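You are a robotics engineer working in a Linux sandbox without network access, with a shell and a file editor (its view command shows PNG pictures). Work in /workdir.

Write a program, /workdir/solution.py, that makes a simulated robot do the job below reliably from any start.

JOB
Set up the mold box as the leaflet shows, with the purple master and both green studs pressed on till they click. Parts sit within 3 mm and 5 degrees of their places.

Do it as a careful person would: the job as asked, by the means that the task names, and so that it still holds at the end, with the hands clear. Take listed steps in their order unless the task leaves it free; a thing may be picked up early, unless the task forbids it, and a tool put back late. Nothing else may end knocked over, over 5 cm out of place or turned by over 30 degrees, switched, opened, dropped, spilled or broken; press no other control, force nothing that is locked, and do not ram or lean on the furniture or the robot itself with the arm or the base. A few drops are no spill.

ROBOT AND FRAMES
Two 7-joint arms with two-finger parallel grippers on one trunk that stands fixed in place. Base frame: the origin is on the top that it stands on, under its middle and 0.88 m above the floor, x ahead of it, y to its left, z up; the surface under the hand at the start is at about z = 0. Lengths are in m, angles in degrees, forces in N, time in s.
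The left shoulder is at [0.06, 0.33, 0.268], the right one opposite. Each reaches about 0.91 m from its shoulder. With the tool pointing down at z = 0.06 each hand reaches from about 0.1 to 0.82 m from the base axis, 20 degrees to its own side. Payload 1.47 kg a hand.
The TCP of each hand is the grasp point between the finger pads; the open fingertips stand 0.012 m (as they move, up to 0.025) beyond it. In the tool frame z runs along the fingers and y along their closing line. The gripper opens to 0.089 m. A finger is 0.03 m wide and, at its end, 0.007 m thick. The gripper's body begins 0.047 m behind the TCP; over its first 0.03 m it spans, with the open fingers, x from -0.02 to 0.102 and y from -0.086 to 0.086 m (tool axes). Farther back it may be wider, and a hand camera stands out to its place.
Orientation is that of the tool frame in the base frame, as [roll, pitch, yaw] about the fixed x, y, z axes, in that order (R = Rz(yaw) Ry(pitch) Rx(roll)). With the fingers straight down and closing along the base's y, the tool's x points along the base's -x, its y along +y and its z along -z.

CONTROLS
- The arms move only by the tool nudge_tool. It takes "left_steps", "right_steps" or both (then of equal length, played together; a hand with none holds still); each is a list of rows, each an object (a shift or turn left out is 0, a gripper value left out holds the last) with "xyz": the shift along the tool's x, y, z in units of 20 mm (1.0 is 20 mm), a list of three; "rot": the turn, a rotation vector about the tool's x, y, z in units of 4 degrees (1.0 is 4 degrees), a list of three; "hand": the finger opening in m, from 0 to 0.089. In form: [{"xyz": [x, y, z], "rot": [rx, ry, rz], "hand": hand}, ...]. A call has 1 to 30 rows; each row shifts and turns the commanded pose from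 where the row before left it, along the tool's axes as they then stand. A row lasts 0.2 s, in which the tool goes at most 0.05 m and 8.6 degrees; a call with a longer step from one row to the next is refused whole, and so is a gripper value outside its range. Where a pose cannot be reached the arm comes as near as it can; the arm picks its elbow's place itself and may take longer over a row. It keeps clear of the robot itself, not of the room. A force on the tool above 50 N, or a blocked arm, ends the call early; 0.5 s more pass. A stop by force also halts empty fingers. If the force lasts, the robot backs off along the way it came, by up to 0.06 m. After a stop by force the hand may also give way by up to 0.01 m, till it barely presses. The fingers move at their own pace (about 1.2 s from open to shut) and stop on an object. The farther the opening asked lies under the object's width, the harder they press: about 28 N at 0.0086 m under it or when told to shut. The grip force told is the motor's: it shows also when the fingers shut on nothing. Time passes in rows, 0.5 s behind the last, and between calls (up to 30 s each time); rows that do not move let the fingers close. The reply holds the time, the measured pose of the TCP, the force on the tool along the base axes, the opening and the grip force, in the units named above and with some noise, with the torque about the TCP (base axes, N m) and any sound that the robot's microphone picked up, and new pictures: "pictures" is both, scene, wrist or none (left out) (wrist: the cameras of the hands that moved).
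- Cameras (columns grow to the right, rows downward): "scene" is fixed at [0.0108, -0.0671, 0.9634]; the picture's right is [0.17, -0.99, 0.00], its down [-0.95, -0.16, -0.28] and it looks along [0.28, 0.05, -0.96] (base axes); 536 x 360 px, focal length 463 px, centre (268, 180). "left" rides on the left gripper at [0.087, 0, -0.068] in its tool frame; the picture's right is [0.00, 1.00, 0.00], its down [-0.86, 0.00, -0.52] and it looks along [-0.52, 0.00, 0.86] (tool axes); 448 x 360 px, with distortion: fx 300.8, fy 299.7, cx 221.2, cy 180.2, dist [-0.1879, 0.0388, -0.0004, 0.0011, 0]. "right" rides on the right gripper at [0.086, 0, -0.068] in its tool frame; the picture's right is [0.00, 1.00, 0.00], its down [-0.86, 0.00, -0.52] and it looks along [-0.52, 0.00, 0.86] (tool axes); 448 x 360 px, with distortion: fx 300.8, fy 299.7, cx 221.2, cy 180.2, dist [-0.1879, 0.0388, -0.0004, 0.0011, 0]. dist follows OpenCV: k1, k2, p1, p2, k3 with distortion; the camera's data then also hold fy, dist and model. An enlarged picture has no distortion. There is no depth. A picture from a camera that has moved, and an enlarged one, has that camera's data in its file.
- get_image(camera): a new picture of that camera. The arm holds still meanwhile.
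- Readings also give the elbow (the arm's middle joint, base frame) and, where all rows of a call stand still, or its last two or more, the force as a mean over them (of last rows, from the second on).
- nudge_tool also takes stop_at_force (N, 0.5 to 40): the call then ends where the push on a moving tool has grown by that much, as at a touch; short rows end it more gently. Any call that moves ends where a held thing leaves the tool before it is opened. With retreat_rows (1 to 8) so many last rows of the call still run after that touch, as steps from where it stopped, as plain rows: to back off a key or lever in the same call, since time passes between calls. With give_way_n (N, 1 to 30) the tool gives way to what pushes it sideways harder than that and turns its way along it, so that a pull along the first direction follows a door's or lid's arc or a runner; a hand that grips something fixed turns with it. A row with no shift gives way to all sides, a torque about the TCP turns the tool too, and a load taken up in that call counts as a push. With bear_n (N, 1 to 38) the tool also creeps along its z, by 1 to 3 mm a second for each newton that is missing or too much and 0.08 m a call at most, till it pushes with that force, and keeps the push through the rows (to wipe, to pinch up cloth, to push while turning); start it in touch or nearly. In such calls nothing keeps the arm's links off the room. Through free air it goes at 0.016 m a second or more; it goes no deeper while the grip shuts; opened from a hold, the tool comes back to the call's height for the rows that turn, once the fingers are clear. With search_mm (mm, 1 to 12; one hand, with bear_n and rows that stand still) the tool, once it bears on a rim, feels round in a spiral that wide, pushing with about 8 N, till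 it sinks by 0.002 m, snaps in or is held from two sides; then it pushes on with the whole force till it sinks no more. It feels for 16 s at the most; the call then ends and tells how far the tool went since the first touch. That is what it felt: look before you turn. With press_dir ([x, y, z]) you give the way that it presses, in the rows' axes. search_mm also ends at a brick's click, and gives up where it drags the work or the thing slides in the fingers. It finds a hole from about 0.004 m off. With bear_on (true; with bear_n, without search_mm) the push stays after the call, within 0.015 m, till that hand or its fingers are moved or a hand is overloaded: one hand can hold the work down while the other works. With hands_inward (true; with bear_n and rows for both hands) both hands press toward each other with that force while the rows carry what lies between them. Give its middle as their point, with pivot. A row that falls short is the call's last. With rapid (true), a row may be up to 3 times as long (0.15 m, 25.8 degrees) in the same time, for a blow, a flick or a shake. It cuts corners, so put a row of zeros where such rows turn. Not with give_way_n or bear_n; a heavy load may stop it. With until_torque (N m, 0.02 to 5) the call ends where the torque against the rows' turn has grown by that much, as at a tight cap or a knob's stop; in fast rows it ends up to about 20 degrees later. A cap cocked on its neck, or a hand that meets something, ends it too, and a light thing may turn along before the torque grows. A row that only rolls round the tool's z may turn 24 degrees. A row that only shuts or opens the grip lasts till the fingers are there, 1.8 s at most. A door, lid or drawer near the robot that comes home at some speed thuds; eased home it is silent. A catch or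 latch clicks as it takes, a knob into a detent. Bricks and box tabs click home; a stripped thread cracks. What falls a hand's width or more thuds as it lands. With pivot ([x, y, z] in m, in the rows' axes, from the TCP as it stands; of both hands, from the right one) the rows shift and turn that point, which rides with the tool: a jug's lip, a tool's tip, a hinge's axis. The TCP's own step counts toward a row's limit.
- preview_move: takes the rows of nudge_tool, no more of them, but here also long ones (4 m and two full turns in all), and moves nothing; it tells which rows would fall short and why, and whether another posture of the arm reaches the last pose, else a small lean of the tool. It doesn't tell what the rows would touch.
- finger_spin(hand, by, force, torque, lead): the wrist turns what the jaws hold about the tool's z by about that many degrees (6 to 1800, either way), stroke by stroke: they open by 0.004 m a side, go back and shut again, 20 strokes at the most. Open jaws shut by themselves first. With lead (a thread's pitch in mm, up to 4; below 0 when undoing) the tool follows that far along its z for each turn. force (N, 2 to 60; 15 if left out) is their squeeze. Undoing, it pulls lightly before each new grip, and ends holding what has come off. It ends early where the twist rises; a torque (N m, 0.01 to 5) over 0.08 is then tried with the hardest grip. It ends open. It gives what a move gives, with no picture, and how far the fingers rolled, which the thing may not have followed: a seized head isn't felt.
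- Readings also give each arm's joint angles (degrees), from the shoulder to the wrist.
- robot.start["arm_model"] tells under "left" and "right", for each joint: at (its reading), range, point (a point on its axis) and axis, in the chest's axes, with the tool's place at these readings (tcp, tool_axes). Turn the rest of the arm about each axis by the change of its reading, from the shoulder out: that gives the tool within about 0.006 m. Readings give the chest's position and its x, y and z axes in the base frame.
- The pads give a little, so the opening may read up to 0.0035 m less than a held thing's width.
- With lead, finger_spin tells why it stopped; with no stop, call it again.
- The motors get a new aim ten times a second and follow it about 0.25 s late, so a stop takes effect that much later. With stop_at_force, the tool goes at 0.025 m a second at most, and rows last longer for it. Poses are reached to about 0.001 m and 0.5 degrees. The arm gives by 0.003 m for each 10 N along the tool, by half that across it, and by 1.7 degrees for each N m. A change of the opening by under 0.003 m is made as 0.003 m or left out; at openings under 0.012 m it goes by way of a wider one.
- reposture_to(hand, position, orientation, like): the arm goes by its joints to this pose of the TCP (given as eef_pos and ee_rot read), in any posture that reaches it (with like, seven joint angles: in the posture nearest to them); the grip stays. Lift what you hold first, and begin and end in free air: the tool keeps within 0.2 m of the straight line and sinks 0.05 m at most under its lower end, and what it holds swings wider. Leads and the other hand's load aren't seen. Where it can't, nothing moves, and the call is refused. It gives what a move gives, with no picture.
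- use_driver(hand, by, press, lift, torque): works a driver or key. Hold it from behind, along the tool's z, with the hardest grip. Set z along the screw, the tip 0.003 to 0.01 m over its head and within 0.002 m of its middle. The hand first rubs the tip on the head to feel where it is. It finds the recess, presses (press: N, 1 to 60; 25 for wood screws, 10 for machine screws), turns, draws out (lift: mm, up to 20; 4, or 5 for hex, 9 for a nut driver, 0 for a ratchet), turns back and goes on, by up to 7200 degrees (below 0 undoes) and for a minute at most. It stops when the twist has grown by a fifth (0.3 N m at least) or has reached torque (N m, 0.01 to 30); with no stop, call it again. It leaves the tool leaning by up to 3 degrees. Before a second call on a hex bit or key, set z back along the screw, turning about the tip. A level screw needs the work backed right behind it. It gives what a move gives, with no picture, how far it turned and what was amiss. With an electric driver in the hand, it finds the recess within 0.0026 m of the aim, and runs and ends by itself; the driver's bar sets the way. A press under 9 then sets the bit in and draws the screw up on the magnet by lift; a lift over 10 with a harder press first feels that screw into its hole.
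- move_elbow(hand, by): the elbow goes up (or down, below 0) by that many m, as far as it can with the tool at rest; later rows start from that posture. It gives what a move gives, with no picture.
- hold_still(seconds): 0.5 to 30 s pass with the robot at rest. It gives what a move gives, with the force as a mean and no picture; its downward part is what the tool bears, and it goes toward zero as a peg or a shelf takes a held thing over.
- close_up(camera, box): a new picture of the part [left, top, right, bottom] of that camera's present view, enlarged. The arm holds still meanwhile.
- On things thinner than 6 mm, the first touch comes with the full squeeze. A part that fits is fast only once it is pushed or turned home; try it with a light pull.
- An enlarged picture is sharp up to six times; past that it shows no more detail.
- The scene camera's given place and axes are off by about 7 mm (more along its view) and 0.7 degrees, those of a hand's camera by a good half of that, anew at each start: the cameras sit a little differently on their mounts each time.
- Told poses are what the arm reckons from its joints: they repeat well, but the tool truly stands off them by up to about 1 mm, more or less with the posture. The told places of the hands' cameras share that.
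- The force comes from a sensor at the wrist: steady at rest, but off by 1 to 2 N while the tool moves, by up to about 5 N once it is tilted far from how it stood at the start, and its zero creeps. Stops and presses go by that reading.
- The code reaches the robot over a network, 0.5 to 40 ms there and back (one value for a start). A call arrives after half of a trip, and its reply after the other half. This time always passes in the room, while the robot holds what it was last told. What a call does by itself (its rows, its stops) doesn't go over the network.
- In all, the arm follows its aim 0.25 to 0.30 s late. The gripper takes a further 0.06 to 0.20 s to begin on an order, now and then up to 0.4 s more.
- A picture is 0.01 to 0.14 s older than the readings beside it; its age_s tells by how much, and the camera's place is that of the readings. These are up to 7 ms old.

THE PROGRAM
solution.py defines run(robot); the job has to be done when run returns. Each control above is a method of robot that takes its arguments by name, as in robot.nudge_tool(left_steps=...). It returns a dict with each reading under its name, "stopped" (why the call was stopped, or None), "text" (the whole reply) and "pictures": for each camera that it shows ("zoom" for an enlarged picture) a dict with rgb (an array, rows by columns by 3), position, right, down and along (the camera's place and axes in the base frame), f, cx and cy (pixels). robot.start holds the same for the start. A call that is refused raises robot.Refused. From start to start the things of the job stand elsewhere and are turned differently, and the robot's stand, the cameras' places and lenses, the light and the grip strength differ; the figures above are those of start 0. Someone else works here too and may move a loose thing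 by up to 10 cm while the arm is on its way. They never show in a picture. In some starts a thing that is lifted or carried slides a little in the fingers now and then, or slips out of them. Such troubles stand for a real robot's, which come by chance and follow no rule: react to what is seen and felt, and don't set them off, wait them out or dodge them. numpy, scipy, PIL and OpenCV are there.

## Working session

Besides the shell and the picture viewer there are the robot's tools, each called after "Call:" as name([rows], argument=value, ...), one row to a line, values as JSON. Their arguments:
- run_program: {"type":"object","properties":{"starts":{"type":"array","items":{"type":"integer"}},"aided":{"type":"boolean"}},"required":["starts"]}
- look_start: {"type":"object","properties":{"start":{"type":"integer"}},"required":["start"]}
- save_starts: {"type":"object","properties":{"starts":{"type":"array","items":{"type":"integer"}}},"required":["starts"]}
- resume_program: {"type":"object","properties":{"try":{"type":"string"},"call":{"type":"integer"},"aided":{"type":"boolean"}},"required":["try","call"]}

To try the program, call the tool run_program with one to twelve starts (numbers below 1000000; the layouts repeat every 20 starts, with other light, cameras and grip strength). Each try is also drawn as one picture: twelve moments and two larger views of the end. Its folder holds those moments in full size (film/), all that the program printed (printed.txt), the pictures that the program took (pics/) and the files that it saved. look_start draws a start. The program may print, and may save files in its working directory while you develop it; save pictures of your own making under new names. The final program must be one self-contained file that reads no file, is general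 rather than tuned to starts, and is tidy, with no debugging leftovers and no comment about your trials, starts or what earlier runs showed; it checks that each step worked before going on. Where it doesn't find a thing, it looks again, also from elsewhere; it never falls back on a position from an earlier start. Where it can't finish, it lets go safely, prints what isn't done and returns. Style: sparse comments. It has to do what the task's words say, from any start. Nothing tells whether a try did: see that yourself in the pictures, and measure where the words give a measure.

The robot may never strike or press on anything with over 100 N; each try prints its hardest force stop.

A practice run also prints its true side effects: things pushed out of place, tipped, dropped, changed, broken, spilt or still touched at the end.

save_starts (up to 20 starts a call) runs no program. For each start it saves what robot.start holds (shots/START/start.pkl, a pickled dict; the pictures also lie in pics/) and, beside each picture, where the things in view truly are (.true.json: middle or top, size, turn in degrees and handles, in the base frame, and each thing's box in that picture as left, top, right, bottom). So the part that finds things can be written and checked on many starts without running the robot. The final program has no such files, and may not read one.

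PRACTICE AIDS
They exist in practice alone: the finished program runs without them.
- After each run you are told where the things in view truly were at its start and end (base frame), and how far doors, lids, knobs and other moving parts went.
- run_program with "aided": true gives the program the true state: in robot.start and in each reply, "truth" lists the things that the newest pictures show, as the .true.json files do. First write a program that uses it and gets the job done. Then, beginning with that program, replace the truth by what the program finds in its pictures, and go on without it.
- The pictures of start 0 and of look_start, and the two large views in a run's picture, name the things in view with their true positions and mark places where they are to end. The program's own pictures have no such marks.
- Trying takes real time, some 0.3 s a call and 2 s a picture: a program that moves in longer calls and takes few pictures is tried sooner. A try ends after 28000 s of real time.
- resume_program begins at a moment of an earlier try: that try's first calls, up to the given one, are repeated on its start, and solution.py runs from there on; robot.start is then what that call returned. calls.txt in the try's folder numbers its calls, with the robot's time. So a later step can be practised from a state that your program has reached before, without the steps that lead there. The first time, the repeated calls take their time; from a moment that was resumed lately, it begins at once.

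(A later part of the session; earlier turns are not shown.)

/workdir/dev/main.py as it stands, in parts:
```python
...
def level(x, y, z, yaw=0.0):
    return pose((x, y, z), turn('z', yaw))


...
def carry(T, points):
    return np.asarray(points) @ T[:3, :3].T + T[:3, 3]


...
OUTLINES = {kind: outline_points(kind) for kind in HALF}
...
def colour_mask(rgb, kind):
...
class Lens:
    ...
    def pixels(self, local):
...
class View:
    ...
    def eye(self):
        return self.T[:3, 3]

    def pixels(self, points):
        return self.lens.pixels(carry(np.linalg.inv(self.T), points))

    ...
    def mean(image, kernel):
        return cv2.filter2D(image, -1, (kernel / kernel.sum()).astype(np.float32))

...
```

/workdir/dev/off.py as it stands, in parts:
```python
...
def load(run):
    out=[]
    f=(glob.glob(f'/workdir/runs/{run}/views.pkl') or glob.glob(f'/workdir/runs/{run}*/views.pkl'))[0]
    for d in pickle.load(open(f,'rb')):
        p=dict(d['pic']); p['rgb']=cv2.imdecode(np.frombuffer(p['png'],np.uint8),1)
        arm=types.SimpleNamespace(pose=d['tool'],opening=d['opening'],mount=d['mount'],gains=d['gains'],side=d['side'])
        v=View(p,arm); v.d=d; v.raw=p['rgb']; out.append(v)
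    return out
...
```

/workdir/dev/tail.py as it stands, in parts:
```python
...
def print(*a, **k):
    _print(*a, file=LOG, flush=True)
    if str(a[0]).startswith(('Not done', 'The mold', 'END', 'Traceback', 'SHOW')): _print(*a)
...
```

View /workdir/v/a.png

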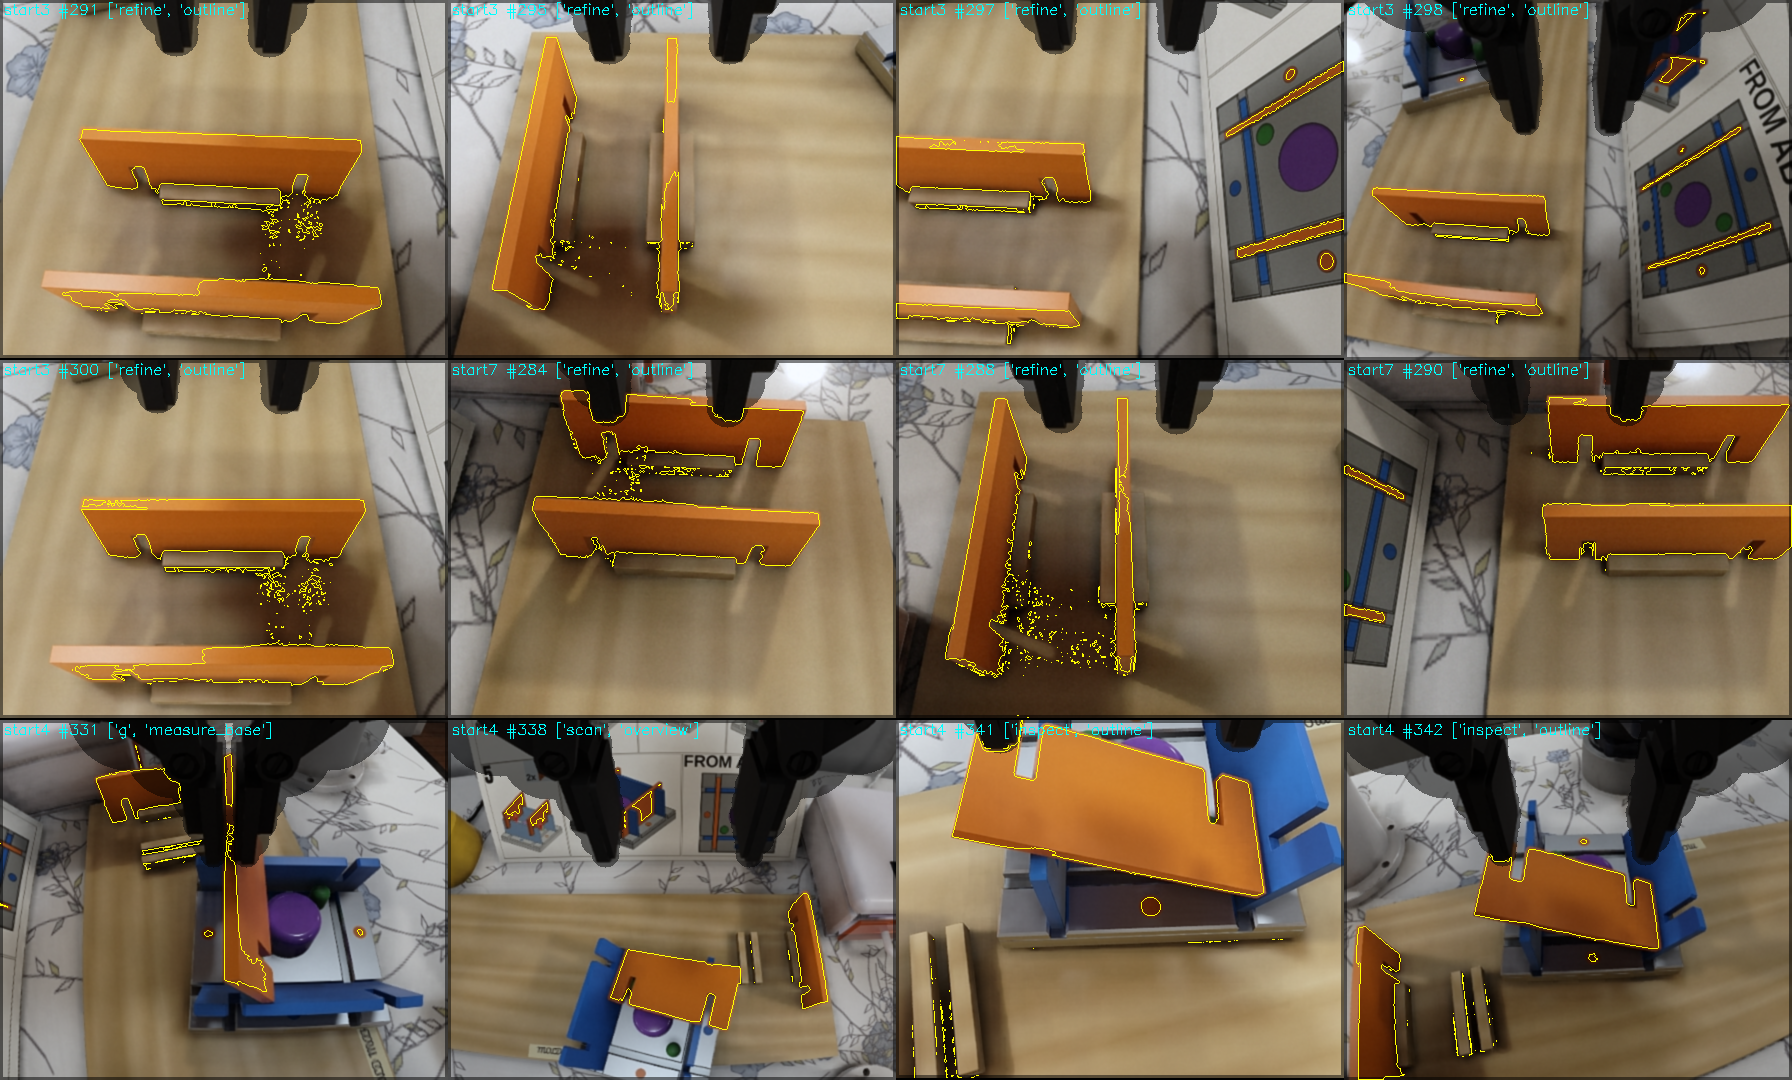

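```bash
cd /workdir/runs; awk '$1>=326 && $1<=337' 019_start4/moves.txt | cut -c1-230; echo; sed -n 77,92p 019_start9/log.txt | cut -c1-200;  awk '$1>=250 && $1<=264' 019_start9/moves.txt | cut -c1-230; echo; sed -n 24,30p 019_start9/log.txt | cut -c1-200; sed -n 38,44p 019_start0/log.txt | cut -c1-200; sed -n 38,52p 019_start7/log.txt | grep -v REFUSED | cut -c1-200; sed -n 9,26p 019_start4/log.txt | cut -c1-200
```

```text
326 nudge_tool right [0.2524, -0.2039, 0.0647] [-179.9, -0.1, 180.0] [39.0, -31.3, -8.0, 175.7, -7.2, 35.8, -142.0] [0.0, -0.1, 0.7] 0.0242 (18, 5) None
327 nudge_tool right [0.2525, -0.2038, 0.0646] [-179.9, -0.1, 180.0] [39.0, -31.3, -8.0, 175.7, -7.2, 35.8, -142.0] [-0.2, -0.3, 0.6] 0.0059 (1, None) None
328 nudge_tool right [0.2521, -0.2033, 0.1487] [-179.9, -0.1, -179.9] [39.8, -47.3, -6.8, 168.0, -5.9, 59.3, -141.9] [-0.3, 0.0, 0.4] 0.0059 (7, None) None
329 reposture_to right [0.2234, -0.1089, 0.148] [-179.9, -0.1, 77.3] [42.7, -34.7, 11.1, 161.2, 8.0, 53.2, -30.2] [-0.6, -1.5, 0.7] 0.0062 [44.0, -35.0, 10.0, 161.0, 7.0, 53.0, -30.0] None
332 nudge_tool right [0.2243, -0.1077, 0.1474] [-179.9, -0.2, 77.3] [42.7, -34.2, 11.1, 161.1, 8.0, 52.8, -30.3] [-0.7, -0.2, 6.9] 0.0059 (1, None) None
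333 nudge_tool right [0.2247, -0.1078, 0.1471] [179.9, -0.4, 77.3] [42.7, -34.4, 11.1, 161.3, 8.0, 52.5, -30.3] [1.2, 1.0, 12.3] 0.0062 (1, None) None
334 nudge_tool right [0.2297, -0.1229, 0.14] [-179.9, -0.2, 77.3] [41.6, -35.6, 9.5, 163.3, 7.2, 52.0, -32.3] [-0.1, -0.2, 0.9] 0.0 (1, None) None
335 nudge_tool right [0.2298, -0.1226, 0.1401] [-180.0, -0.2, 77.3] [41.6, -35.6, 9.5, 163.3, 7.2, 51.9, -32.3] [-0.4, 0.0, 1.0] 0.0 (1, None) stopped in row 1 (right hand): the held thing left the tool;
336 nudge_tool right [0.2298, -0.1226, 0.14] [-180.0, -0.2, 77.3] [41.6, -35.6, 9.5, 163.3, 7.2, 51.9, -32.3] [-0.4, 0.1, 0.9] 0.0499 (1, None) None
337 reposture_to right [0.2396, -0.1206, 0.2645] [-179.8, -3.8, 180.0] [41.1, -38.2, 4.7, 143.5, 5.6, 77.5, -136.6] [-0.1, 0.0, 0.6] 0.0499 [39.0, -38.0, 6.0, 143.0, 7.0, 78.0, -138.0] None

STEP #243 fill ['blue'] t=335 cpu=12
  refine 0.10 n48 blue [0.254  0.2658 0.036 ] tilt 0 az -1 | err [-1.  -0.2 -0. ] true [0.255, 0.266, 0.036] yaw -1 tilt 0
  refine 0.04 n48 blue [0.2534 0.2656 0.036 ] tilt 0 az -0 | err [-1.6 -0.4 -0. ] true [0.255, 0.266, 0.036] yaw -1 tilt 0
Setback: the blue wall slipped out of the fingers
      #255 nudge_tool ['stopped in row 1 (left hand): the held thing left the tool; the commanded pose is now the measured one']
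  refine 0.12 n48 blue [0.2496 0.2656 0.036 ] tilt 0 az 0 | err [-1.4 -0.4 -0. ] true [0.251, 0.266, 0.036] yaw 0 tilt 0
  refine 0.11 n48 blue [0.2497 0.265  0.036 ] tilt 0 az 0 | err [-1.3 -1.  -0. ] true [0.251, 0.266, 0.036] yaw 0 tilt 0
  picked #272 right head 0 w 0.0059 in_hand [ 0.0006 -0.      0.0286] q [62. 35. 15. 83. -9. 64. 78.]
  base [0.2184 0.0227 0.0273] 110.5 0.17 [3] err [-0.6 -0.3  0.3] true [0.219, 0.023, 0.022] yaw 20 tilt 0
  HELD blue true-exp(tool) [ 1.4 -0.2 -0.7] tilt 0 exp 0 w 0.0059 gf 26.7
      #280 touch 3 at [-0.1  0.1  4.4]
      #283 touch 7 at [0.1 0.1 4.8]
  let go #283 [ 0.232  -0.0149  0.0761] part [ 0.2325 -0.0147  0.0475] head 21 q [ 51.  -5.  11. 151.   2.  34.  39.]
  base [0.2182 0.0226 0.0272] 110.6 0.00 [2] err [-0.8 -0.4  0.2] true [0.219, 0.023, 0.022] yaw 20 tilt 0
  refine 0.06 n48 blue [ 0.2333 -0.0143  0.0482] tilt 0 az -159 | err [-0.7 -0.3  0.2] true [0.234, -0.014, 0.048] yaw 21 tilt 0
  seated blue [ 0.2322 -0.0149  0.0482] tilt 0 az -159 | err [-1.8 -0.9  0.2] true [0.234, -0.014, 0.048] yaw 21 tilt 0
251 nudge_tool left [0.2541, 0.2662, 0.1491] [-179.8, -0.2, -0.5] [-30.6, -76.3, 46.0, 168.2, 44.5, 84.4, -22.6] [0.1, 0.3, 0.5] 0.0239 (1, None) None
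252 nudge_tool left [0.2539, 0.2659, 0.0645] [179.9, 0.1, -0.5] [1.3, -42.7, 26.9, 179.8, 26.8, 43.0, 0.9] [0.1, 0.3, 0.7] 0.0239 (18, 5) None
253 nudge_tool left [0.2538, 0.2659, 0.0644] [179.9, 0.0, -0.5] [1.3, -42.7, 26.9, 179.8, 26.9, 42.9, 0.9] [0.1, 0.1, 0.5] 0.0059 (1, None) None
254 nudge_tool left [0.2542, 0.2656, 0.148] [179.9, 0.0, -0.4] [-1.2, -58.6, 20.6, 171.3, 19.2, 66.8, 1.7] [0.0, 0.4, 0.4] 0.0 (7, None) None
255 nudge_tool left [0.254, 0.2656, 0.1476] [179.9, 0.0, -0.4] [-1.2, -58.6, 20.6, 171.4, 19.2, 66.8, 1.7] [0.1, 0.4, 0.2] 0.0 (1, None) stopped in row 1 (left hand): the held thing left the tool; 
256 nudge_tool left [0.254, 0.2656, 0.1475] [179.9, 0.0, -0.4] [-1.1, -58.6, 20.6, 171.4, 19.2, 66.8, 1.7] [0.0, 0.4, 0.4] 0.0497 (1, None) None
257 reposture_to left [0.2728, 0.1996, 0.2617] [180.0, -23.9, 89.8] [-2.6, -43.1, 38.9, 140.5, 4.0, 86.4, 114.7] [0.0, 0.2, 0.4] 0.0497 [-2.0, -43.0, 39.0, 140.0, 4.0, 86.0, 115.0] None
259 reposture_to left [0.2489, 0.2651, 0.1651] [179.9, 0.1, 89.8] [-10.5, -65.1, 27.8, 169.0, 26.2, 74.8, 84.6] [0.2, 0.5, 0.5] 0.0497 [-11.0, -65.0, 28.0, 169.0, 27.0, 75.0, 84.0] None
261 reposture_to left [0.3146, 0.2229, 0.4521] [-170.5, -17.2, -41.1] [-4.7, -52.4, 13.7, 124.4, 12.8, 87.3, -32.4] [-0.1, 0.0, -0.3] 0.0497 [-5.0, -53.0, 14.0, 124.0, 13.0, 87.0, -33.0] None
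262 reposture_to left [0.2897, 0.3298, 0.6984] [-156.9, 33.7, -142.9] [1.4, -40.0, -0.3, 80.1, -0.6, 99.9, -149.3] [0.0, -0.2, -0.5] 0.0497 [0.0, -40.0, 0.0, 80.0, 0.0, 100.0, -150.0] None
263 reposture_to right [0.4189, -0.0647, 0.5787] [163.6, -17.9, 73.7] [28.0, -11.5, 8.0, 77.9, -1.0, 89.5, -35.0] [-0.9, 0.4, 0.5] 0.0887 [30.0, -12.0, 7.0, 78.0, -2.0, 89.0, -35.0] None
264 reposture_to right [0.2644, 0.2252, 0.3624] [-171.1, -0.2, -8.8] [57.5, 16.8, 14.6, 76.5, -2.9, 78.4, 80.4] [-0.4, 0.0, 0.2] 0.0887 [58.0, 17.0, 14.0, 76.0, -2.0, 78.0, 80.0] None

STEP #93 fill ['stud'] t=144 cpu=4
  inspect 0.16 left stud [0.3321 0.0307 0.016 ] tilt 90 az 101 | err [-0.9 -0.3 -0. ] true [0.333, 0.031, 0.016] yaw 10 tilt 90
  refine 0.07 n48 stud [0.3318 0.0307 0.016 ] tilt 90 az 101 | err [-1.2 -0.3 -0. ] true [0.333, 0.031, 0.016] yaw 10 tilt 90
Setback: the fingers missed the stud
Setback: the stud is not where it was
  inspect 0.28 left stud [0.3419 0.1238 0.016 ] tilt 90 az 91 | err [-1.1 -0.2 -0. ] true [0.343, 0.124, 0.016] yaw -1 tilt 90
  refine 0.07 n48 stud [0.342  0.1238 0.016 ] tilt 90 az 89 | err [-1.  -0.2 -0. ] true [0.343, 0.124, 0.016] yaw -1 tilt 90
STEP #121 fill ['stud'] t=189 cpu=6
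  inspect 0.03 left stud [0.2085 0.1527 0.016 ] tilt 90 az 178 | err [-1.5 -0.3 -0. ] true [0.21, 0.153, 0.016] yaw 87 tilt 90
  refine 0.11 n48 stud [0.2085 0.1535 0.016 ] tilt 90 az 177 | err [-1.5  0.5 -0. ] true [0.21, 0.153, 0.016] yaw 87 tilt 90
Setback: the fingers missed the stud
Setback: the stud is not where it was
  inspect 0.21 left stud [0.2876 0.1648 0.016 ] tilt 90 az -177 | err [-1.4 -0.2 -0. ] true [0.289, 0.165, 0.016] yaw 93 tilt 90
  refine 0.07 n48 stud [0.2877 0.165  0.016 ] tilt 90 az -177 | err [-1.3 -0.  -0. ] true [0.289, 0.165, 0.016] yaw 93 tilt 90
STEP #123 fill ['stud'] t=182 cpu=6
  inspect 0.17 left stud [0.1622 0.1952 0.007 ] tilt 90 az -21 | err [-0.8  0.2 -0. ] true [0.163, 0.195, 0.007] yaw -111 tilt 90
  refine 0.04 n48 stud [0.1628 0.1954 0.007 ] tilt 90 az -21 | err [-0.2  0.4 -0. ] true [0.163, 0.195, 0.007] yaw -111 tilt 90
  picked #147 right head -21 w 0.0137 in_hand [ 0.0052 -0.      0.0198] q [ 55.  22.  27. 110. -12.  51. 109.]
      #152 touch 2.5 at [-0.2  0.5 13.1]
  let go #152 [0.25   0.1205 0.0339] part [0.2448 0.1205 0.0141] head 180 q [  49.   23.   18.  124.  -12.   35. -104.]
Setback: the stud is not where it was
  inspect 0.18 right stud [0.2213 0.1334 0.016 ] tilt 90 az 136 | err [-0.7  0.4 -0. ] true [0.222, 0.133, 0.016] yaw 46 tilt 90
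  refine 0.06 n48 stud [0.2216 0.1332 0.016 ] tilt 90 az 137 | err [-0.4  0.2 -0. ] true [0.222, 0.133, 0.016] yaw 46 tilt 90
  picked #169 right head 136 w 0.0141 in_hand [-0.0053  0.      0.021 ] q [ 50.  13.  22. 121.  -7.  48. -60.]
      #174 touch 2.5 at [-0.3  0.2 14.7]
STEP #62 fill ['master'] t=103 cpu=4
  inspect 0.16 right stud [ 0.2629 -0.1753  0.016 ] tilt 90 az -147 | err [ 2.9 -2.3 -0. ] true [0.26, -0.173, 0.016] yaw 124 tilt 90
  refine 0.03 n48 stud [ 0.2629 -0.1751  0.016 ] tilt 90 az -147 | err [ 2.9 -2.1 -0. ] true [0.26, -0.173, 0.016] yaw 124 tilt 90
  picked #77 right head 93 w 0.0203 in_hand [-0.0001  0.      0.0203] q [  1. -44.  40. 166.  33.  56. -81.]
      #81 touch 2.5 at [-0.2  0.4 15.3]
  let go #81 [ 0.2768 -0.1095  0.0366] part [ 0.2769 -0.1096  0.0163] head 90 q [ 20.  -6.  27. 162.   7.  24. -50.]
  base [ 0.1472 -0.0999  0.0269] -99.4 0.10 [4] err [ 2.2  0.1 -0.1] true [0.145, -0.1, 0.022] yaw -9 tilt 0
  base [ 0.1851 -0.1009  0.0268] -103.0 0.11 [4] err [ 2.1  0.1 -0.2] true [0.183, -0.101, 0.022] yaw -13 tilt 0
    shade 0.99
    shade 0.99
  inspect 0.24 right master [0.1246 0.0474 0.0199] tilt 21 az 174 | err [-1.4  0.4 -0.1] true [0.126, 0.047, 0.02] yaw 34 tilt 22
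  refine 0.01 n18 master [0.1245 0.0467 0.0199] tilt 21 az 174 | err [-1.5 -0.3 -0.1] true [0.126, 0.047, 0.02] yaw 34 tilt 22
  picked #107 right head 84 w 0.0433 in_hand [0.0005 0.     0.0149] q [ 99.  -8. -19. 144.  -4.  44.  -0.]
      #111 touch 2.5 at [-0.3 -0.1 20.5]
  let go #111 [0.1972 0.0799 0.0434] part [0.1967 0.0799 0.0285] head -180 q [  97.   14.  -25.  136.   11.   32. -116.]
Setback: the master is not where it was
    shade 1.02
    shade 0.98
```

```bash
cd /workdir/runs; sed -n 112,161p 019_start7/log.txt | cut -c1-160 | awk 'NR<24 || NR>33'; grep -n -E "^ *(328|329|330|331|332|333)\b" 019_start4/calls.txt | cut -c1-200
```

```text
      #317 touch 7 at [ 0.3  0.4 33.6]
      #320 touch 7 at [ 0.8  0.5 33.6]
      #323 touch 7 at [ 0.9  0.2 33.8]
      #326 touch 7 at [ 1.   0.2 33.5]
      #329 touch 7 at [ 0.3  0.5 33.4]
      #332 touch 7 at [ 0.5  0.6 33.4]
      #335 touch 7 at [ 0.8  0.1 33.5]
      #338 touch 7 at [ 0.9  0.3 33.5]
      #341 touch 7 at [ 0.6  0.  33.8]
      #344 touch 7 at [ 1.2  0.7 33.9]
      #347 touch 7 at [ 0.9  0.8 34.4]
      #350 touch 7 at [ 1.1  0.4 33.5]
      #353 touch 7 at [ 0.6  0.4 33.6]
      #356 touch 7 at [ 0.9  0.4 33.4]
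      #359 touch 7 at [-0.   0.6 33.3]
  base [ 0.2992 -0.0096  0.0272] 180.0 0.01 [2] err [0.2 0.4 0.2] true [0.299, -0.01, 0.022] yaw -90 tilt 0
  HELD orange true-exp(tool) [-0.9  0.6  3.6] tilt 2 exp 0 w 0.0061 gf 27.0
      #367 touch 3 at [0.7 0.6 9.5]
      #370 touch 7 at [ 0.6  0.5 29. ]
      #373 touch 7 at [ 0.9  0.2 29.1]
      #376 touch 7 at [ 0.6  0.4 29.2]
      #379 touch 7 at [ 1.   0.3 29.2]
      #382 touch 7 at [ 1.   0.4 29.2]
      #415 touch 7 at [ 1.   0.  28.9]
      #418 touch 7 at [ 0.2  0.6 28.8]
Setback: the orange wall did not go into its groove
      #423 touch 2.5 at [ 0.3 -0.2 19.9]
  let go #423 [ 0.305  -0.1402  0.0691] part [ 0.3054 -0.1402  0.0409] head 0 q [ 12. -14.  28. 161.  12.  32.  29.]
  refine 1.19 n48 orange [ 0.3039 -0.1429  0.0409] tilt 0 az -179 | err [-1.1 -2.9  4.9] true [0.305, -0.14, 0.036] yaw 0 tilt 0
  refine 1.44 n48 orange [ 0.3847 -0.136   0.0409] tilt 0 az -176 | err [79.7  4.   4.9] true [0.305, -0.14, 0.036] yaw 0 tilt 0
Setback: the orange wall does not rest as it did
Setback: the orange wall is not where it was
  refine 0.47 n48 orange [ 0.3051 -0.1398  0.036 ] tilt 0 az -180 | err [0.1 0.2 0. ] true [0.305, -0.14, 0.036] yaw 0 tilt 0
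  refine 1.62 n48 orange [ 0.3686 -0.138   0.036 ] tilt 0 az -175 | err [63.6  2.   0. ] true [0.305, -0.14, 0.036] yaw 0 tilt 0
Setback: the orange wall does not rest as it did
Setback: the orange wall is not where it was
  refine 0.17 n48 orange [ 0.305  -0.1408  0.036 ] tilt 0 az -0 | err [ 0.  -0.8  0. ] true [0.305, -0.14, 0.036] yaw 0 tilt 0
  refine 1.73 n48 orange [ 0.3728 -0.1427  0.036 ] tilt 0 az -1 | err [67.8 -2.7  0. ] true [0.305, -0.14, 0.036] yaw 0 tilt 0
Setback: the orange wall does not rest as it did
Not done, as too many setbacks. Not in place: orange wall, orange wall.
328:328 482.1 s nudge_tool
329:329 485.1 s reposture_to
330:330 485.2 s preview_move
331:331 485.2 s get_image
332:332 486.0 s nudge_tool
333:333 486.8 s nudge_tool
```

```bash
cd /workdir/dev; cat > t2.py <<'E'
from off import *
import sys
run,name,lo,hi=sys.argv[1],sys.argv[2],int(sys.argv[3]),int(sys.argv[4])
for v in load(run):
    if lo<=v.d['call']<=hi:
        print(v.d['call'],v.d['side'],v.d['tag'][-2:],[(t['centre'],t['yaw'],t['tilt']) for t in v.d['truth'] if t['name'].startswith(name)])
E
python3 t2.py 019_start7 blue 220 370; awk '$1>=246 && $1<=311' ../runs/019_start7/moves.txt | cut -c1-170 | awk 'NR<9 || (NR>13 && NR<30)'
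```

```text
225 left ['g', 'measure_base'] [([0.265, 0.245, 0.036], 0.0, 0), ([0.26, -0.012, 0.048], -90.0, 0)]
226 left ['refine', 'outline'] [([0.265, 0.245, 0.036], 0.0, 0), ([0.26, -0.012, 0.048], -90.0, 0)]
229 left ['refine', 'outline'] [([0.265, 0.245, 0.036], 0.0, 0), ([0.26, -0.012, 0.048], -90.0, 0)]
233 left ['refine', 'outline'] [([0.265, 0.245, 0.036], 0.0, 0), ([0.26, -0.012, 0.048], -90.0, 0)]
241 left ['g', 'measure_base'] [([0.339, -0.01, 0.119], -90.0, 0), ([0.26, -0.012, 0.048], -90.0, 0)]
252 left ['g', 'measure_base'] [([0.34, -0.012, 0.048], -90.0, 0), ([0.26, -0.012, 0.048], -90.0, 0)]
253 left ['refine', 'outline'] [([0.34, -0.012, 0.048], -90.0, 0), ([0.26, -0.012, 0.048], -90.0, 0)]
255 left ['refine', 'outline'] [([0.34, -0.012, 0.048], -90.0, 0), ([0.26, -0.012, 0.048], -90.0, 0)]
259 left ['refine', 'outline'] [([0.34, -0.012, 0.048], -90.0, 0), ([0.26, -0.012, 0.048], -90.0, 0)]
266 left ['g', 'measure_base'] [([0.339, -0.009, 0.117], -90.0, 0), ([0.26, -0.013, 0.048], -90.0, 0)]
277 left ['g', 'measure_base'] [([0.34, -0.01, 0.048], -90.0, 0), ([0.26, -0.013, 0.048], -90.0, 0)]
278 left ['refine', 'outline'] [([0.34, -0.01, 0.048], -90.0, 0), ([0.26, -0.013, 0.048], -90.0, 0)]
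284 right ['refine', 'outline'] [([0.34, -0.01, 0.048], -90.0, 0), ([0.26, -0.013, 0.048], -90.0, 0)]
288 right ['refine', 'outline'] [([0.34, -0.01, 0.048], -90.0, 0), ([0.26, -0.013, 0.048], -90.0, 0)]
290 right ['refine', 'outline'] [([0.34, -0.01, 0.048], -90.0, 0), ([0.26, -0.013, 0.048], -90.0, 0)]
291 right ['refine', 'outline'] [([0.34, -0.01, 0.048], -90.0, 0), ([0.26, -0.013, 0.048], -90.0, 0)]
293 right ['refine', 'outline'] [([0.34, -0.01, 0.048], -90.0, 0), ([0.26, -0.013, 0.048], -90.0, 0)]
297 right ['refine', 'outline'] [([0.34, -0.01, 0.048], -90.0, 0), ([0.26, -0.013, 0.048], -90.0, 0)]
304 right ['g', 'measure_base'] [([0.34, -0.01, 0.048], -90.0, 0), ([0.26, -0.013, 0.048], -90.0, 0)]
363 right ['g', 'measure_base'] [([0.339, -0.011, 0.048], -90.0, 0), ([0.259, -0.019, 0.048], -90.0, 0)]
246 nudge_tool left [0.3491, -0.0101, 0.0845] [180.0, -0.1, -89.8] [8.9, 11.3, 40.8, 132.6, -11.5, 39.4, -31.7] [-1.0, 0.3, -0.6] 0.0061 (1, None) None
247 nudge_tool left [0.3395, -0.0099, 0.0846] [180.0, -0.1, -89.9] [9.1, 10.0, 41.4, 134.0, -10.5, 38.9, -31.6] [-0.8, 0.1, -0.4] 0.0061 (1, None) None
248 nudge_tool left [0.3399, -0.0103, 0.0759] [180.0, -0.1, -89.9] [9.7, 11.6, 40.7, 134.1, -12.4, 37.6, -30.2] [-0.9, 0.7, 0.1] 0.0061 (8, 7) stopped in row 8 (left hand
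249 nudge_tool left [0.3389, -0.0095, 0.0755] [180.0, -0.1, -89.9] [9.6, 11.4, 40.8, 134.3, -12.2, 37.5, -30.3] [-1.0, 0.0, -0.2] 0.016 (1, None) None
250 nudge_tool left [0.3389, -0.0097, 0.1146] [-179.9, -0.1, -89.9] [7.9, 5.1, 42.9, 132.9, -5.0, 43.4, -35.5] [-1.1, -0.1, -0.6] 0.016 (4, None) None
251 reposture_to left [0.3389, -0.0099, 0.1651] [180.0, -0.2, 0.2] [10.5, -1.7, 40.0, 129.4, 1.2, 51.8, 49.9] [-1.1, 0.2, -0.3] 0.016 [11.0, -1.0, 40.0, 129.0, 1.0, 52.0,
254 reposture_to left [0.3383, -0.0127, 0.165] [180.0, -0.2, 0.2] [10.6, -1.3, 40.2, 129.1, 0.9, 51.8, 50.4] [-0.8, 0.3, -0.4] 0.016 [11.0, -1.0, 40.0, 129.0, 1.0, 52.0, 
256 reposture_to left [0.338, -0.0132, 0.1713] [-180.0, -0.2, -89.8] [13.1, -1.9, 37.6, 128.5, 1.6, 52.8, -40.0] [-0.9, 0.2, -0.1] 0.016 [12.0, -2.0, 39.0, 128.0, 1.0, 53
264 reposture_to left [0.3386, -0.0103, 0.1481] [-180.0, -0.2, -89.7] [13.4, 0.3, 37.3, 130.7, -0.1, 48.9, -38.9] [-0.8, 0.2, -0.6] 0.0061 [13.0, 0.0, 37.0, 131.0, -0.0, 
267 nudge_tool left [0.339, -0.0105, 0.1441] [179.9, -0.2, -89.7] [13.4, 0.9, 37.3, 130.9, -0.5, 48.3, -38.6] [-0.9, 0.2, -0.8] 0.0061 (1, None) None
268 nudge_tool left [0.3496, -0.0102, 0.1439] [179.9, -0.2, -89.7] [13.0, 2.4, 36.7, 129.5, -1.7, 48.5, -38.8] [-1.0, 0.0, -0.7] 0.0061 (1, None) None
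269 nudge_tool left [0.3484, -0.0102, 0.0944] [-180.0, -0.2, -89.7] [14.2, 8.9, 35.6, 132.3, -7.8, 40.6, -34.3] [-0.9, -0.1, -0.6] 0.0061 (10, 4) None
270 nudge_tool left [0.3489, -0.0111, 0.085] [-180.0, -0.1, -89.7] [14.7, 10.5, 35.1, 132.5, -9.3, 39.2, -33.1] [-0.8, 0.3, 0.1] 0.0061 (6, 3) stopped in row 6 (left hand
271 nudge_tool left [0.3492, -0.0106, 0.0883] [-180.0, -0.2, -89.7] [14.5, 9.9, 35.3, 132.5, -8.8, 39.6, -33.6] [-1.0, 0.1, -0.9] 0.0061 (1, None) None
272 nudge_tool left [0.3392, -0.0104, 0.0882] [-180.0, -0.2, -89.7] [14.7, 8.7, 35.9, 133.9, -7.9, 39.1, -33.3] [-1.1, 0.2, -0.9] 0.0061 (1, None) None
273 nudge_tool left [0.3393, -0.0109, 0.0793] [-180.0, -0.1, -89.7] [15.2, 10.2, 35.3, 134.0, -9.5, 37.9, -32.1] [-0.7, 0.2, -0.2] 0.0061 (8, 7) stopped in row 8 (left ha
274 nudge_tool left [0.3393, -0.0109, 0.0793] [-180.0, -0.1, -89.7] [15.2, 10.2, 35.3, 134.0, -9.5, 37.9, -32.1] [-0.7, 0.2, -0.6] 0.016 (1, None) None
275 nudge_tool left [0.3385, -0.011, 0.1146] [-180.0, -0.2, -89.7] [14.1, 4.8, 36.8, 132.7, -4.1, 43.4, -35.9] [-0.9, 0.3, -0.6] 0.016 (3, None) None
276 reposture_to left [0.3387, -0.0102, 0.1652] [180.0, -0.1, 0.2] [16.1, -1.5, 34.5, 129.3, 1.0, 51.9, 50.1] [-0.9, 0.1, -0.6] 0.016 [19.0, -1.0, 32.0, 129.0, 1.0, 52.0,
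279 reposture_to left [0.3382, -0.0102, 0.2356] [180.0, -0.2, 0.1] [16.1, -7.2, 33.3, 122.4, 4.3, 63.6, 47.4] [-1.0, 0.4, -0.4] 0.016 [15.0, -7.0, 34.0, 122.0, 4.0, 64.0,
280 reposture_to left [0.4223, 0.1347, 0.4941] [-161.9, -8.6, -77.0] [9.1, -23.3, 16.1, 100.9, 1.7, 82.0, -50.7] [-0.6, 0.2, -0.4] 0.016 [8.0, -24.0, 17.0, 101.0, 2.0, 82
281 reposture_to left [0.2885, 0.33, 0.6984] [-157.2, 33.8, -143.0] [1.2, -40.0, -0.2, 79.9, -0.7, 100.1, -149.4] [-0.8, 0.0, -0.1] 0.016 [0.0, -40.0, 0.0, 80.0, 0.0, 100
282 reposture_to right [0.3377, -0.1619, 0.4565] [162.8, 10.0, 133.7] [-8.6, -46.7, 22.7, 119.0, 17.8, 84.9, -123.3] [-0.1, 0.2, 0.6] 0.0231 [-13.0, -48.0, 24.0, 119.0, 2
283 reposture_to right [0.3015, -0.2076, 0.1648] [179.9, -0.1, 92.9] [-22.9, -52.7, 46.3, 157.6, 38.0, 69.4, -98.8] [-0.2, 0.2, 0.8] 0.0231 [-27.0, -56.0, 49.0, 157.0, 41
```

```bash
cd /workdir/dev; cat > t3.py <<'E'
from off import *
import os
pos=[];neg=[];meta=[]
runs=[os.path.basename(os.path.dirname(f)) for f in sorted(glob.glob('/workdir/runs/01[4-9]*/views.pkl'))]
print(runs)
for run in runs:
    try: vs=load(run)
    except Exception as e: print(run,e); continue
    for v in vs:
        if not v.d['truth'] or np.allclose(v.d['mount'],np.eye(4)): continue
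        ws=[t for t in v.d['truth'] if t['name']=='orange wall' and t['tilt']<2]
        if not ws or v.d['held']=='orange': continue
        H,W=v.free.shape
        inside=np.zeros((H,W),np.uint8); near=inside.copy(); grown=inside.copy()
        ok=False
        for t in ws:
            T=level(*t['centre'],t['yaw'])
            loc=carry(np.linalg.inv(v.T)@T,OUTLINES['orange'])
            if loc[:,2].min()<0.03 or np.abs(loc[:,:2]/loc[:,2:]).max()>1.3: continue
            ok=True
            def fill(im,lo,hi):
                P=np.array([(x,y,z) for x in (lo[0],hi[0]) for y in (lo[1],hi[1]) for z in (lo[2],hi[2])])
                cv2.fillConvexPoly(im,cv2.convexHull(v.pixels(carry(T,P)).astype(np.int32)),1)
            if np.linalg.norm(v.eye-T[:3,3])<0.24: fill(inside,(-.054,-.0005,.006),(.054,.0005,.0265))
            fill(grown,(-.064,-.007,-.03),(.064,.007,.03)); fill(near,(-.085,-.035,-.03),(.085,.035,.03))
        if not ok: continue
        white=np.percentile(v.rgb.max(-1),90)
        a=v.rgb[(inside>0)&v.free][::15]; b=v.rgb[(near>0)&(grown==0)&v.free][::15]
        pos.append(np.c_[a,np.full(len(a),white)]);neg.append(np.c_[b,np.full(len(b),white)])
pos=np.vstack(pos);neg=np.vstack(neg);print(len(pos),len(neg))
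np.savez('/workdir/v/orange.npz',pos=pos,neg=neg)
def plot(fx,fy,rx,ry):
    im=np.zeros((500,500,3),np.float32)
    for c,d in ((2,pos),(1,neg)):
        h=np.histogram2d(fy(d),fx(d),500//4,[ry,rx])[0]
        im[...,c]=cv2.resize(np.log1p(h)/6*255,(500,500),interpolation=cv2.INTER_NEAREST)[::-1]
    im=np.clip(im,0,255).astype(np.uint8).copy()
    for x in np.arange(np.ceil(rx[0]*5)/5,rx[1],0.2):
        u=int((x-rx[0])/(rx[1]-rx[0])*500);cv2.line(im,(u,0),(u,499),(70,70,70));cv2.putText(im,'%.1f'%x,(u,495),0,0.35,(255,255,255))
    for y in np.arange(np.ceil(ry[0]*5)/5,ry[1],0.2):
        u=499-int((y-ry[0])/(ry[1]-ry[0])*500);cv2.line(im,(0,u),(499,u),(70,70,70));cv2.putText(im,'%.1f'%y,(0,u),0,0.35,(255,255,255))
    return im
L=lambda d:np.log(d[:,:3]+4)
red=lambda d:L(d)[:,0]-L(d)[:,1]; blue=lambda d:L(d)[:,2]-L(d)[:,1]; br=lambda d:np.log((d[:,0]+4)/d[:,3])
cv2.imwrite('/workdir/v/a.png',np.hstack([plot(red,blue,(-.1,1.3),(-1.8,.3)),plot(red,br,(-.1,1.3),(-1.8,.6)),plot(lambda d:red(d)+0.5*blue(d),br,(-.6,.8),(-1.8,.6))]))
E
python3 t3.py
```

```text
['016_start1', '016_start2', '016_start4', '016_start7', '017_start1', '017_start18', '017_start2', '017_start4', '017_start7', '017_start9', '019_start0', '019_start1', '019_start3', '019_start4', '019_start7', '019_start9']
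27866 538682
```

View /workdir/v/a.png

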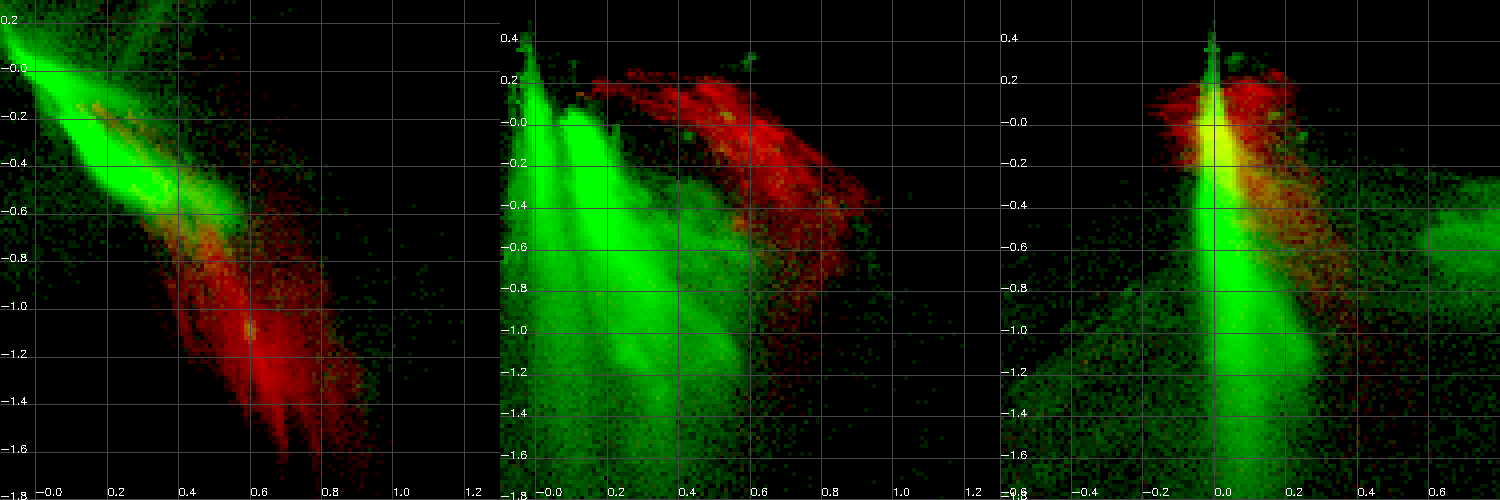

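```bash
cd /workdir/dev; cat > t4.py <<'E'
from off import *
for run in ('019_start0','019_start1','019_start3','019_start4','019_start7','019_start9','017_start18','017_start2'):
    vs=load(run)
    for side in ('left','right'):
        w=[np.percentile(v.rgb.max(-1),90) for v in vs if v.d['side']==side]
        m=[np.mean(v.raw) for v in vs if v.d['side']==side]
        print(run,side,'p90 first %.0f  range %s | mean %s'%(w[0],np.percentile(w,[0,25,50,75,100]).round(),np.percentile(m,[0,25,50,75,100]).round()))
d=np.load('/workdir/v/orange.npz');pos,neg=d['pos'],d['neg']
def old(d): return colour_mask(d[:,:3],'orange')
print('old',old(pos).mean(),old(neg).mean())
for name,f in (('abs',lambda d,a,b:(d[:,0]-d[:,1]>a*190)&(d[:,0]>b*190)&(d[:,2]<d[:,1])),('rel',lambda d,a,b:(d[:,0]-d[:,1]>a*d[:,3])&(d[:,0]>b*d[:,3])&(d[:,2]<d[:,1]))):
    for a in (0.2,0.23,0.26,0.3):
        print(name,a,[('%.3f %.4f'%((old(pos)|f(pos,a,b)).mean(),(old(neg)|f(neg,a,b)).mean())) for b in (0.7,0.8,0.9,1.0)])
E
python3 t4.py
```

```text
019_start0 left p90 first 200  range [145. 171. 179. 194. 249.] | mean [ 90. 104. 110. 116. 150.]
019_start0 right p90 first 179  range [134. 159. 173. 178. 203.] | mean [ 79.  96. 102. 112. 141.]
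019_start1 left p90 first 193  range [175. 199. 212. 222. 261.] | mean [112. 129. 138. 146. 200.]
019_start1 right p90 first 195  range [156. 178. 190. 202. 222.] | mean [ 96. 109. 125. 140. 155.]
019_start3 left p90 first 183  range [155. 177. 183. 188. 199.] | mean [102. 105. 112. 114. 121.]
019_start3 right p90 first 191  range [141. 166. 179. 192. 224.] | mean [ 76. 103. 115. 125. 144.]
019_start4 left p90 first 161  range [161. 173. 179. 198. 222.] | mean [ 93. 101. 108. 118. 135.]
019_start4 right p90 first 164  range [135. 167. 177. 193. 224.] | mean [ 81.  97. 109. 124. 141.]
019_start7 left p90 first 160  range [149. 156. 162. 166. 178.] | mean [ 91.  97.  99. 104. 134.]
019_start7 right p90 first 148  range [112. 139. 148. 160. 185.] | mean [ 72.  81.  90.  99. 115.]
019_start9 left p90 first 171  range [133. 150. 167. 173. 200.] | mean [ 77.  98. 103. 111. 126.]
019_start9 right p90 first 172  range [150. 165. 172. 178. 199.] | mean [ 90. 102. 105. 117. 135.]
017_start18 left p90 first 221  range [187. 204. 213. 221. 260.] | mean [ 95. 135. 143. 151. 173.]
017_start18 right p90 first 239  range [197. 209. 212. 228. 239.] | mean [119. 128. 141. 144. 156.]
017_start2 left p90 first 156  range [142. 154. 160. 165. 196.] | mean [ 85.  94.  97. 101. 125.]
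017_start2 right p90 first 145  range [112. 144. 152. 161. 181.] | mean [ 58.  82.  89.  98. 141.]
old 0.9222708677241083 0.0032133986285043867
abs 0.2 ['0.965 0.0035', '0.963 0.0033', '0.960 0.0032', '0.954 0.0032']
abs 0.23 ['0.961 0.0035', '0.959 0.0033', '0.956 0.0032', '0.951 0.0032']
abs 0.26 ['0.957 0.0034', '0.956 0.0033', '0.952 0.0032', '0.948 0.0032']
abs 0.3 ['0.952 0.0033', '0.951 0.0032', '0.947 0.0032', '0.943 0.0032']
rel 0.2 ['0.965 0.0037', '0.964 0.0036', '0.963 0.0035', '0.961 0.0032']
rel 0.23 ['0.962 0.0036', '0.961 0.0035', '0.960 0.0034', '0.958 0.0032']
rel 0.26 ['0.959 0.0035', '0.958 0.0035', '0.957 0.0034', '0.956 0.0032']
rel 0.3 ['0.952 0.0035', '0.951 0.0034', '0.951 0.0034', '0.949 0.0032']
```

```bash
cd /workdir/runs; head -16 019_start4/moves.txt | cut -c1-220; grep -h REFUSED 019_start*/log.txt | cut -c60-330
```

```text
1 reposture_to right [0.2978, -0.2928, 0.2488] [161.1, 3.7, -62.1] [-28.9, -36.0, 32.3, 138.8, 11.2, 91.2, 55.2] [0.0, -0.1, 0.2] 0.0889 [-28.0, -36.0, 32.0, 139.0, 11.0, 91.0, 56.0] None
2 reposture_to right [0.2189, -0.0601, 0.3623] [179.9, -23.9, -0.1] [15.8, -56.1, 36.4, 134.1, 13.7, 77.4, 42.3] [0.3, 0.1, 0.5] 0.0889 [16.0, -56.0, 37.0, 134.0, 14.0, 77.0, 42.0] None
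4 reposture_to left [0.3226, 0.0614, 0.4558] [-162.9, 0.3, -170.8] [33.4, -26.9, 3.4, 109.2, 13.2, 85.0, -133.9] [0.3, -0.1, -0.4] 0.0889 [33.0, -27.0, 4.0, 109.0, 14.0, 85.0, -134.0] None
5 reposture_to left [0.1759, 0.1233, 0.5714] [-147.3, 3.8, -170.2] [47.4, -22.2, -0.9, 77.7, -165.6, -94.5, 60.1] [0.2, -0.1, -0.6] 0.0889 [24.0, -52.0, 4.0, 108.0, 27.0, 100.0, -133.0] None
6 reposture_to left [0.2561, 0.0587, 0.8107] [-76.9, 53.9, -135.5] [31.1, -29.3, -1.4, 75.0, -140.1, -43.5, 7.2] [-0.5, -0.7, 0.2] 0.0889 [31.0, -29.0, -1.0, 75.0, -140.0, -44.0, 7.0] None
7 reposture_to left [0.2183, 0.2684, 1.0548] [-19.0, 28.0, -35.2] [13.1, -36.5, -1.7, 72.0, -114.7, 6.9, -45.0] [-0.9, -0.4, 2.2] 0.0889 [14.0, -37.0, -2.0, 72.0, -114.0, 7.0, -46.0] None
8 reposture_to left [0.275, 0.4427, 0.9601] [-75.5, 38.4, -43.6] [6.2, -38.4, -0.9, 76.4, -56.3, 53.0, -98.2] [-1.2, 0.4, 3.3] 0.0889 [7.0, -38.0, -1.0, 76.0, -57.0, 54.0, -98.0] None
9 reposture_to left [0.2891, 0.3291, 0.6984] [-157.1, 33.8, -143.0] [1.0, -40.0, -0.1, 79.9, -0.6, 100.1, -149.3] [-0.5, 0.4, 1.5] 0.0889 [0.0, -40.0, 0.0, 80.0, 0.0, 100.0, -150.0] None
10 reposture_to right [0.218, -0.0601, 0.3623] [179.9, -24.0, -0.1] [15.8, -56.2, 36.4, 134.1, 13.7, 77.5, 42.3] [-0.2, -0.1, 0.0] 0.0889 [16.0, -56.0, 36.0, 134.0, 14.0, 77.0, 42.0] None
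12 reposture_to right [0.2367, -0.1955, 0.2615] [-179.9, -24.0, -90.1] [6.0, -46.5, 36.0, 143.0, 4.5, 90.1, 119.3] [0.1, -0.5, -0.1] 0.0889 [6.0, -46.0, 36.0, 143.0, 5.0, 90.0, 119.0] None
14 reposture_to right [0.2914, -0.1782, 0.4098] [171.3, -12.0, -5.7] [5.0, -44.1, 23.4, 122.0, 2.7, 93.3, 30.0] [-0.1, -0.1, 0.3] 0.0889 [4.0, -44.0, 24.0, 122.0, 3.0, 93.0, 30.0] None
15 reposture_to right [0.3155, -0.2317, 0.5649] [156.0, -5.7, 74.5] [3.2, -42.0, 11.5, 100.9, 0.9, 96.8, -59.6] [-0.1, -0.3, 0.1] 0.0889 [2.0, -42.0, 12.0, 101.0, 2.0, 97.0, -60.0] None
16 reposture_to right [0.2895, -0.3304, 0.6986] [157.4, 34.0, 143.2] [2.1, -39.9, -0.3, 79.8, -1.4, 100.1, -149.2] [0.3, -0.2, 0.1] 0.0889 [0.0, -40.0, 0.0, 80.0, 0.0, 100.0, -150.0] None
17 reposture_to left [0.3258, 0.2336, 0.5609] [-157.4, -6.2, -72.9] [7.9, -39.6, 9.3, 100.3, -1.4, 96.7, -55.9] [-0.1, 0.2, 1.0] 0.0889 [7.0, -40.0, 10.0, 100.0, -1.0, 97.0, -57.0] None
18 reposture_to left [0.2999, 0.1744, 0.4073] [-171.6, -10.6, 7.5] [11.5, -39.5, 19.9, 120.6, -0.4, 93.3, 35.8] [0.1, 0.4, 0.8] 0.0889 [12.0, -39.0, 19.0, 121.0, -1.0, 93.0, 36.0] None
19 reposture_to left [0.2366, 0.1808, 0.2619] [180.0, -24.1, 90.0] [16.4, -39.5, 30.3, 141.0, 0.0, 89.9, 128.1] [-0.3, 0.3, 1.1] 0.0889 [18.0, -39.0, 29.0, 141.0, -1.0, 90.0, 129.0] None
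 there; nothing moved {'hand': 'left', 'position': [0.259, 0.114, 0.138], 'orientation': [-180.0, -75.0, 0.0], 'like': [25.001, -39.093, 77.368, 172.742, -57.452, 44.708, 146.791]} from [9.9, -28.1, 51.8, 159.3, -22.5, 32.0, 107.5] [0.3099, 0.0817, 0.1326]
 there; nothing moved {'hand': 'left', 'position': [0.229, 0.323, 0.128], 'orientation': [180.0, 0.0, 105.0], 'like': [-34.64, -82.194, 40.742, 176.561, 40.48, 84.8, 72.641]} from [-13.7, -54.8, 17.4, 168.1, 19.2, 76.0, 38.7] [0.2363, 0.2948, 0.1524]
 there; nothing moved {'hand': 'left', 'position': [0.229, 0.323, 0.128], 'orientation': [180.0, 0.0, 90.0], 'like': [-35.056, -82.508, 41.088, 176.503, 40.834, 85.144, 57.277]} from [-18.4, -61.8, 21.7, 168.4, 22.8, 80.2, 44.3] [0.2322, 0.2949, 0.1623]
y there; nothing moved {'hand': 'left', 'position': [0.166, 0.195, 0.128], 'orientation': [180.0, 0.0, -120.0], 'like': [9.001, -86.028, 45.599, 175.381, 45.451, 89.268, -107.68]} from [3.9, -72.1, 31.1, 143.4, 31.4, 94.3, -123.5] [0.1772, 0.1162, 0.3168]
y there; nothing moved {'hand': 'left', 'position': [0.166, 0.195, 0.128], 'orientation': [-180.0, 0.0, -135.0], 'like': [13.326, -82.327, 42.289, 176.004, 41.986, 85.293, -118.956]} from [3.9, -72.1, 31.1, 143.4, 31.4, 94.3, -123.5] [0.1772, 0.1162, 0.3168]
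y there; nothing moved {'hand': 'left', 'position': [0.166, 0.187, 0.128], 'orientation': [180.0, 0.0, -0.0], 'like': [6.297, -86.82, 48.631, 174.011, 48.524, 90.788, 10.809]} from [0.4, -68.8, 54.2, 165.4, 41.1, 85.3, -13.9] [0.1727, 0.1858, 0.1264]
y there; nothing moved {'hand': 'left', 'position': [0.166, 0.187, 0.128], 'orientation': [180.0, 0.0, -15.0], 'like': [9.057, -84.096, 46.749, 174.423, 46.454, 87.932, -1.86]} from [0.4, -68.8, 54.2, 165.4, 41.1, 85.3, -13.9] [0.1727, 0.1858, 0.1264]
```

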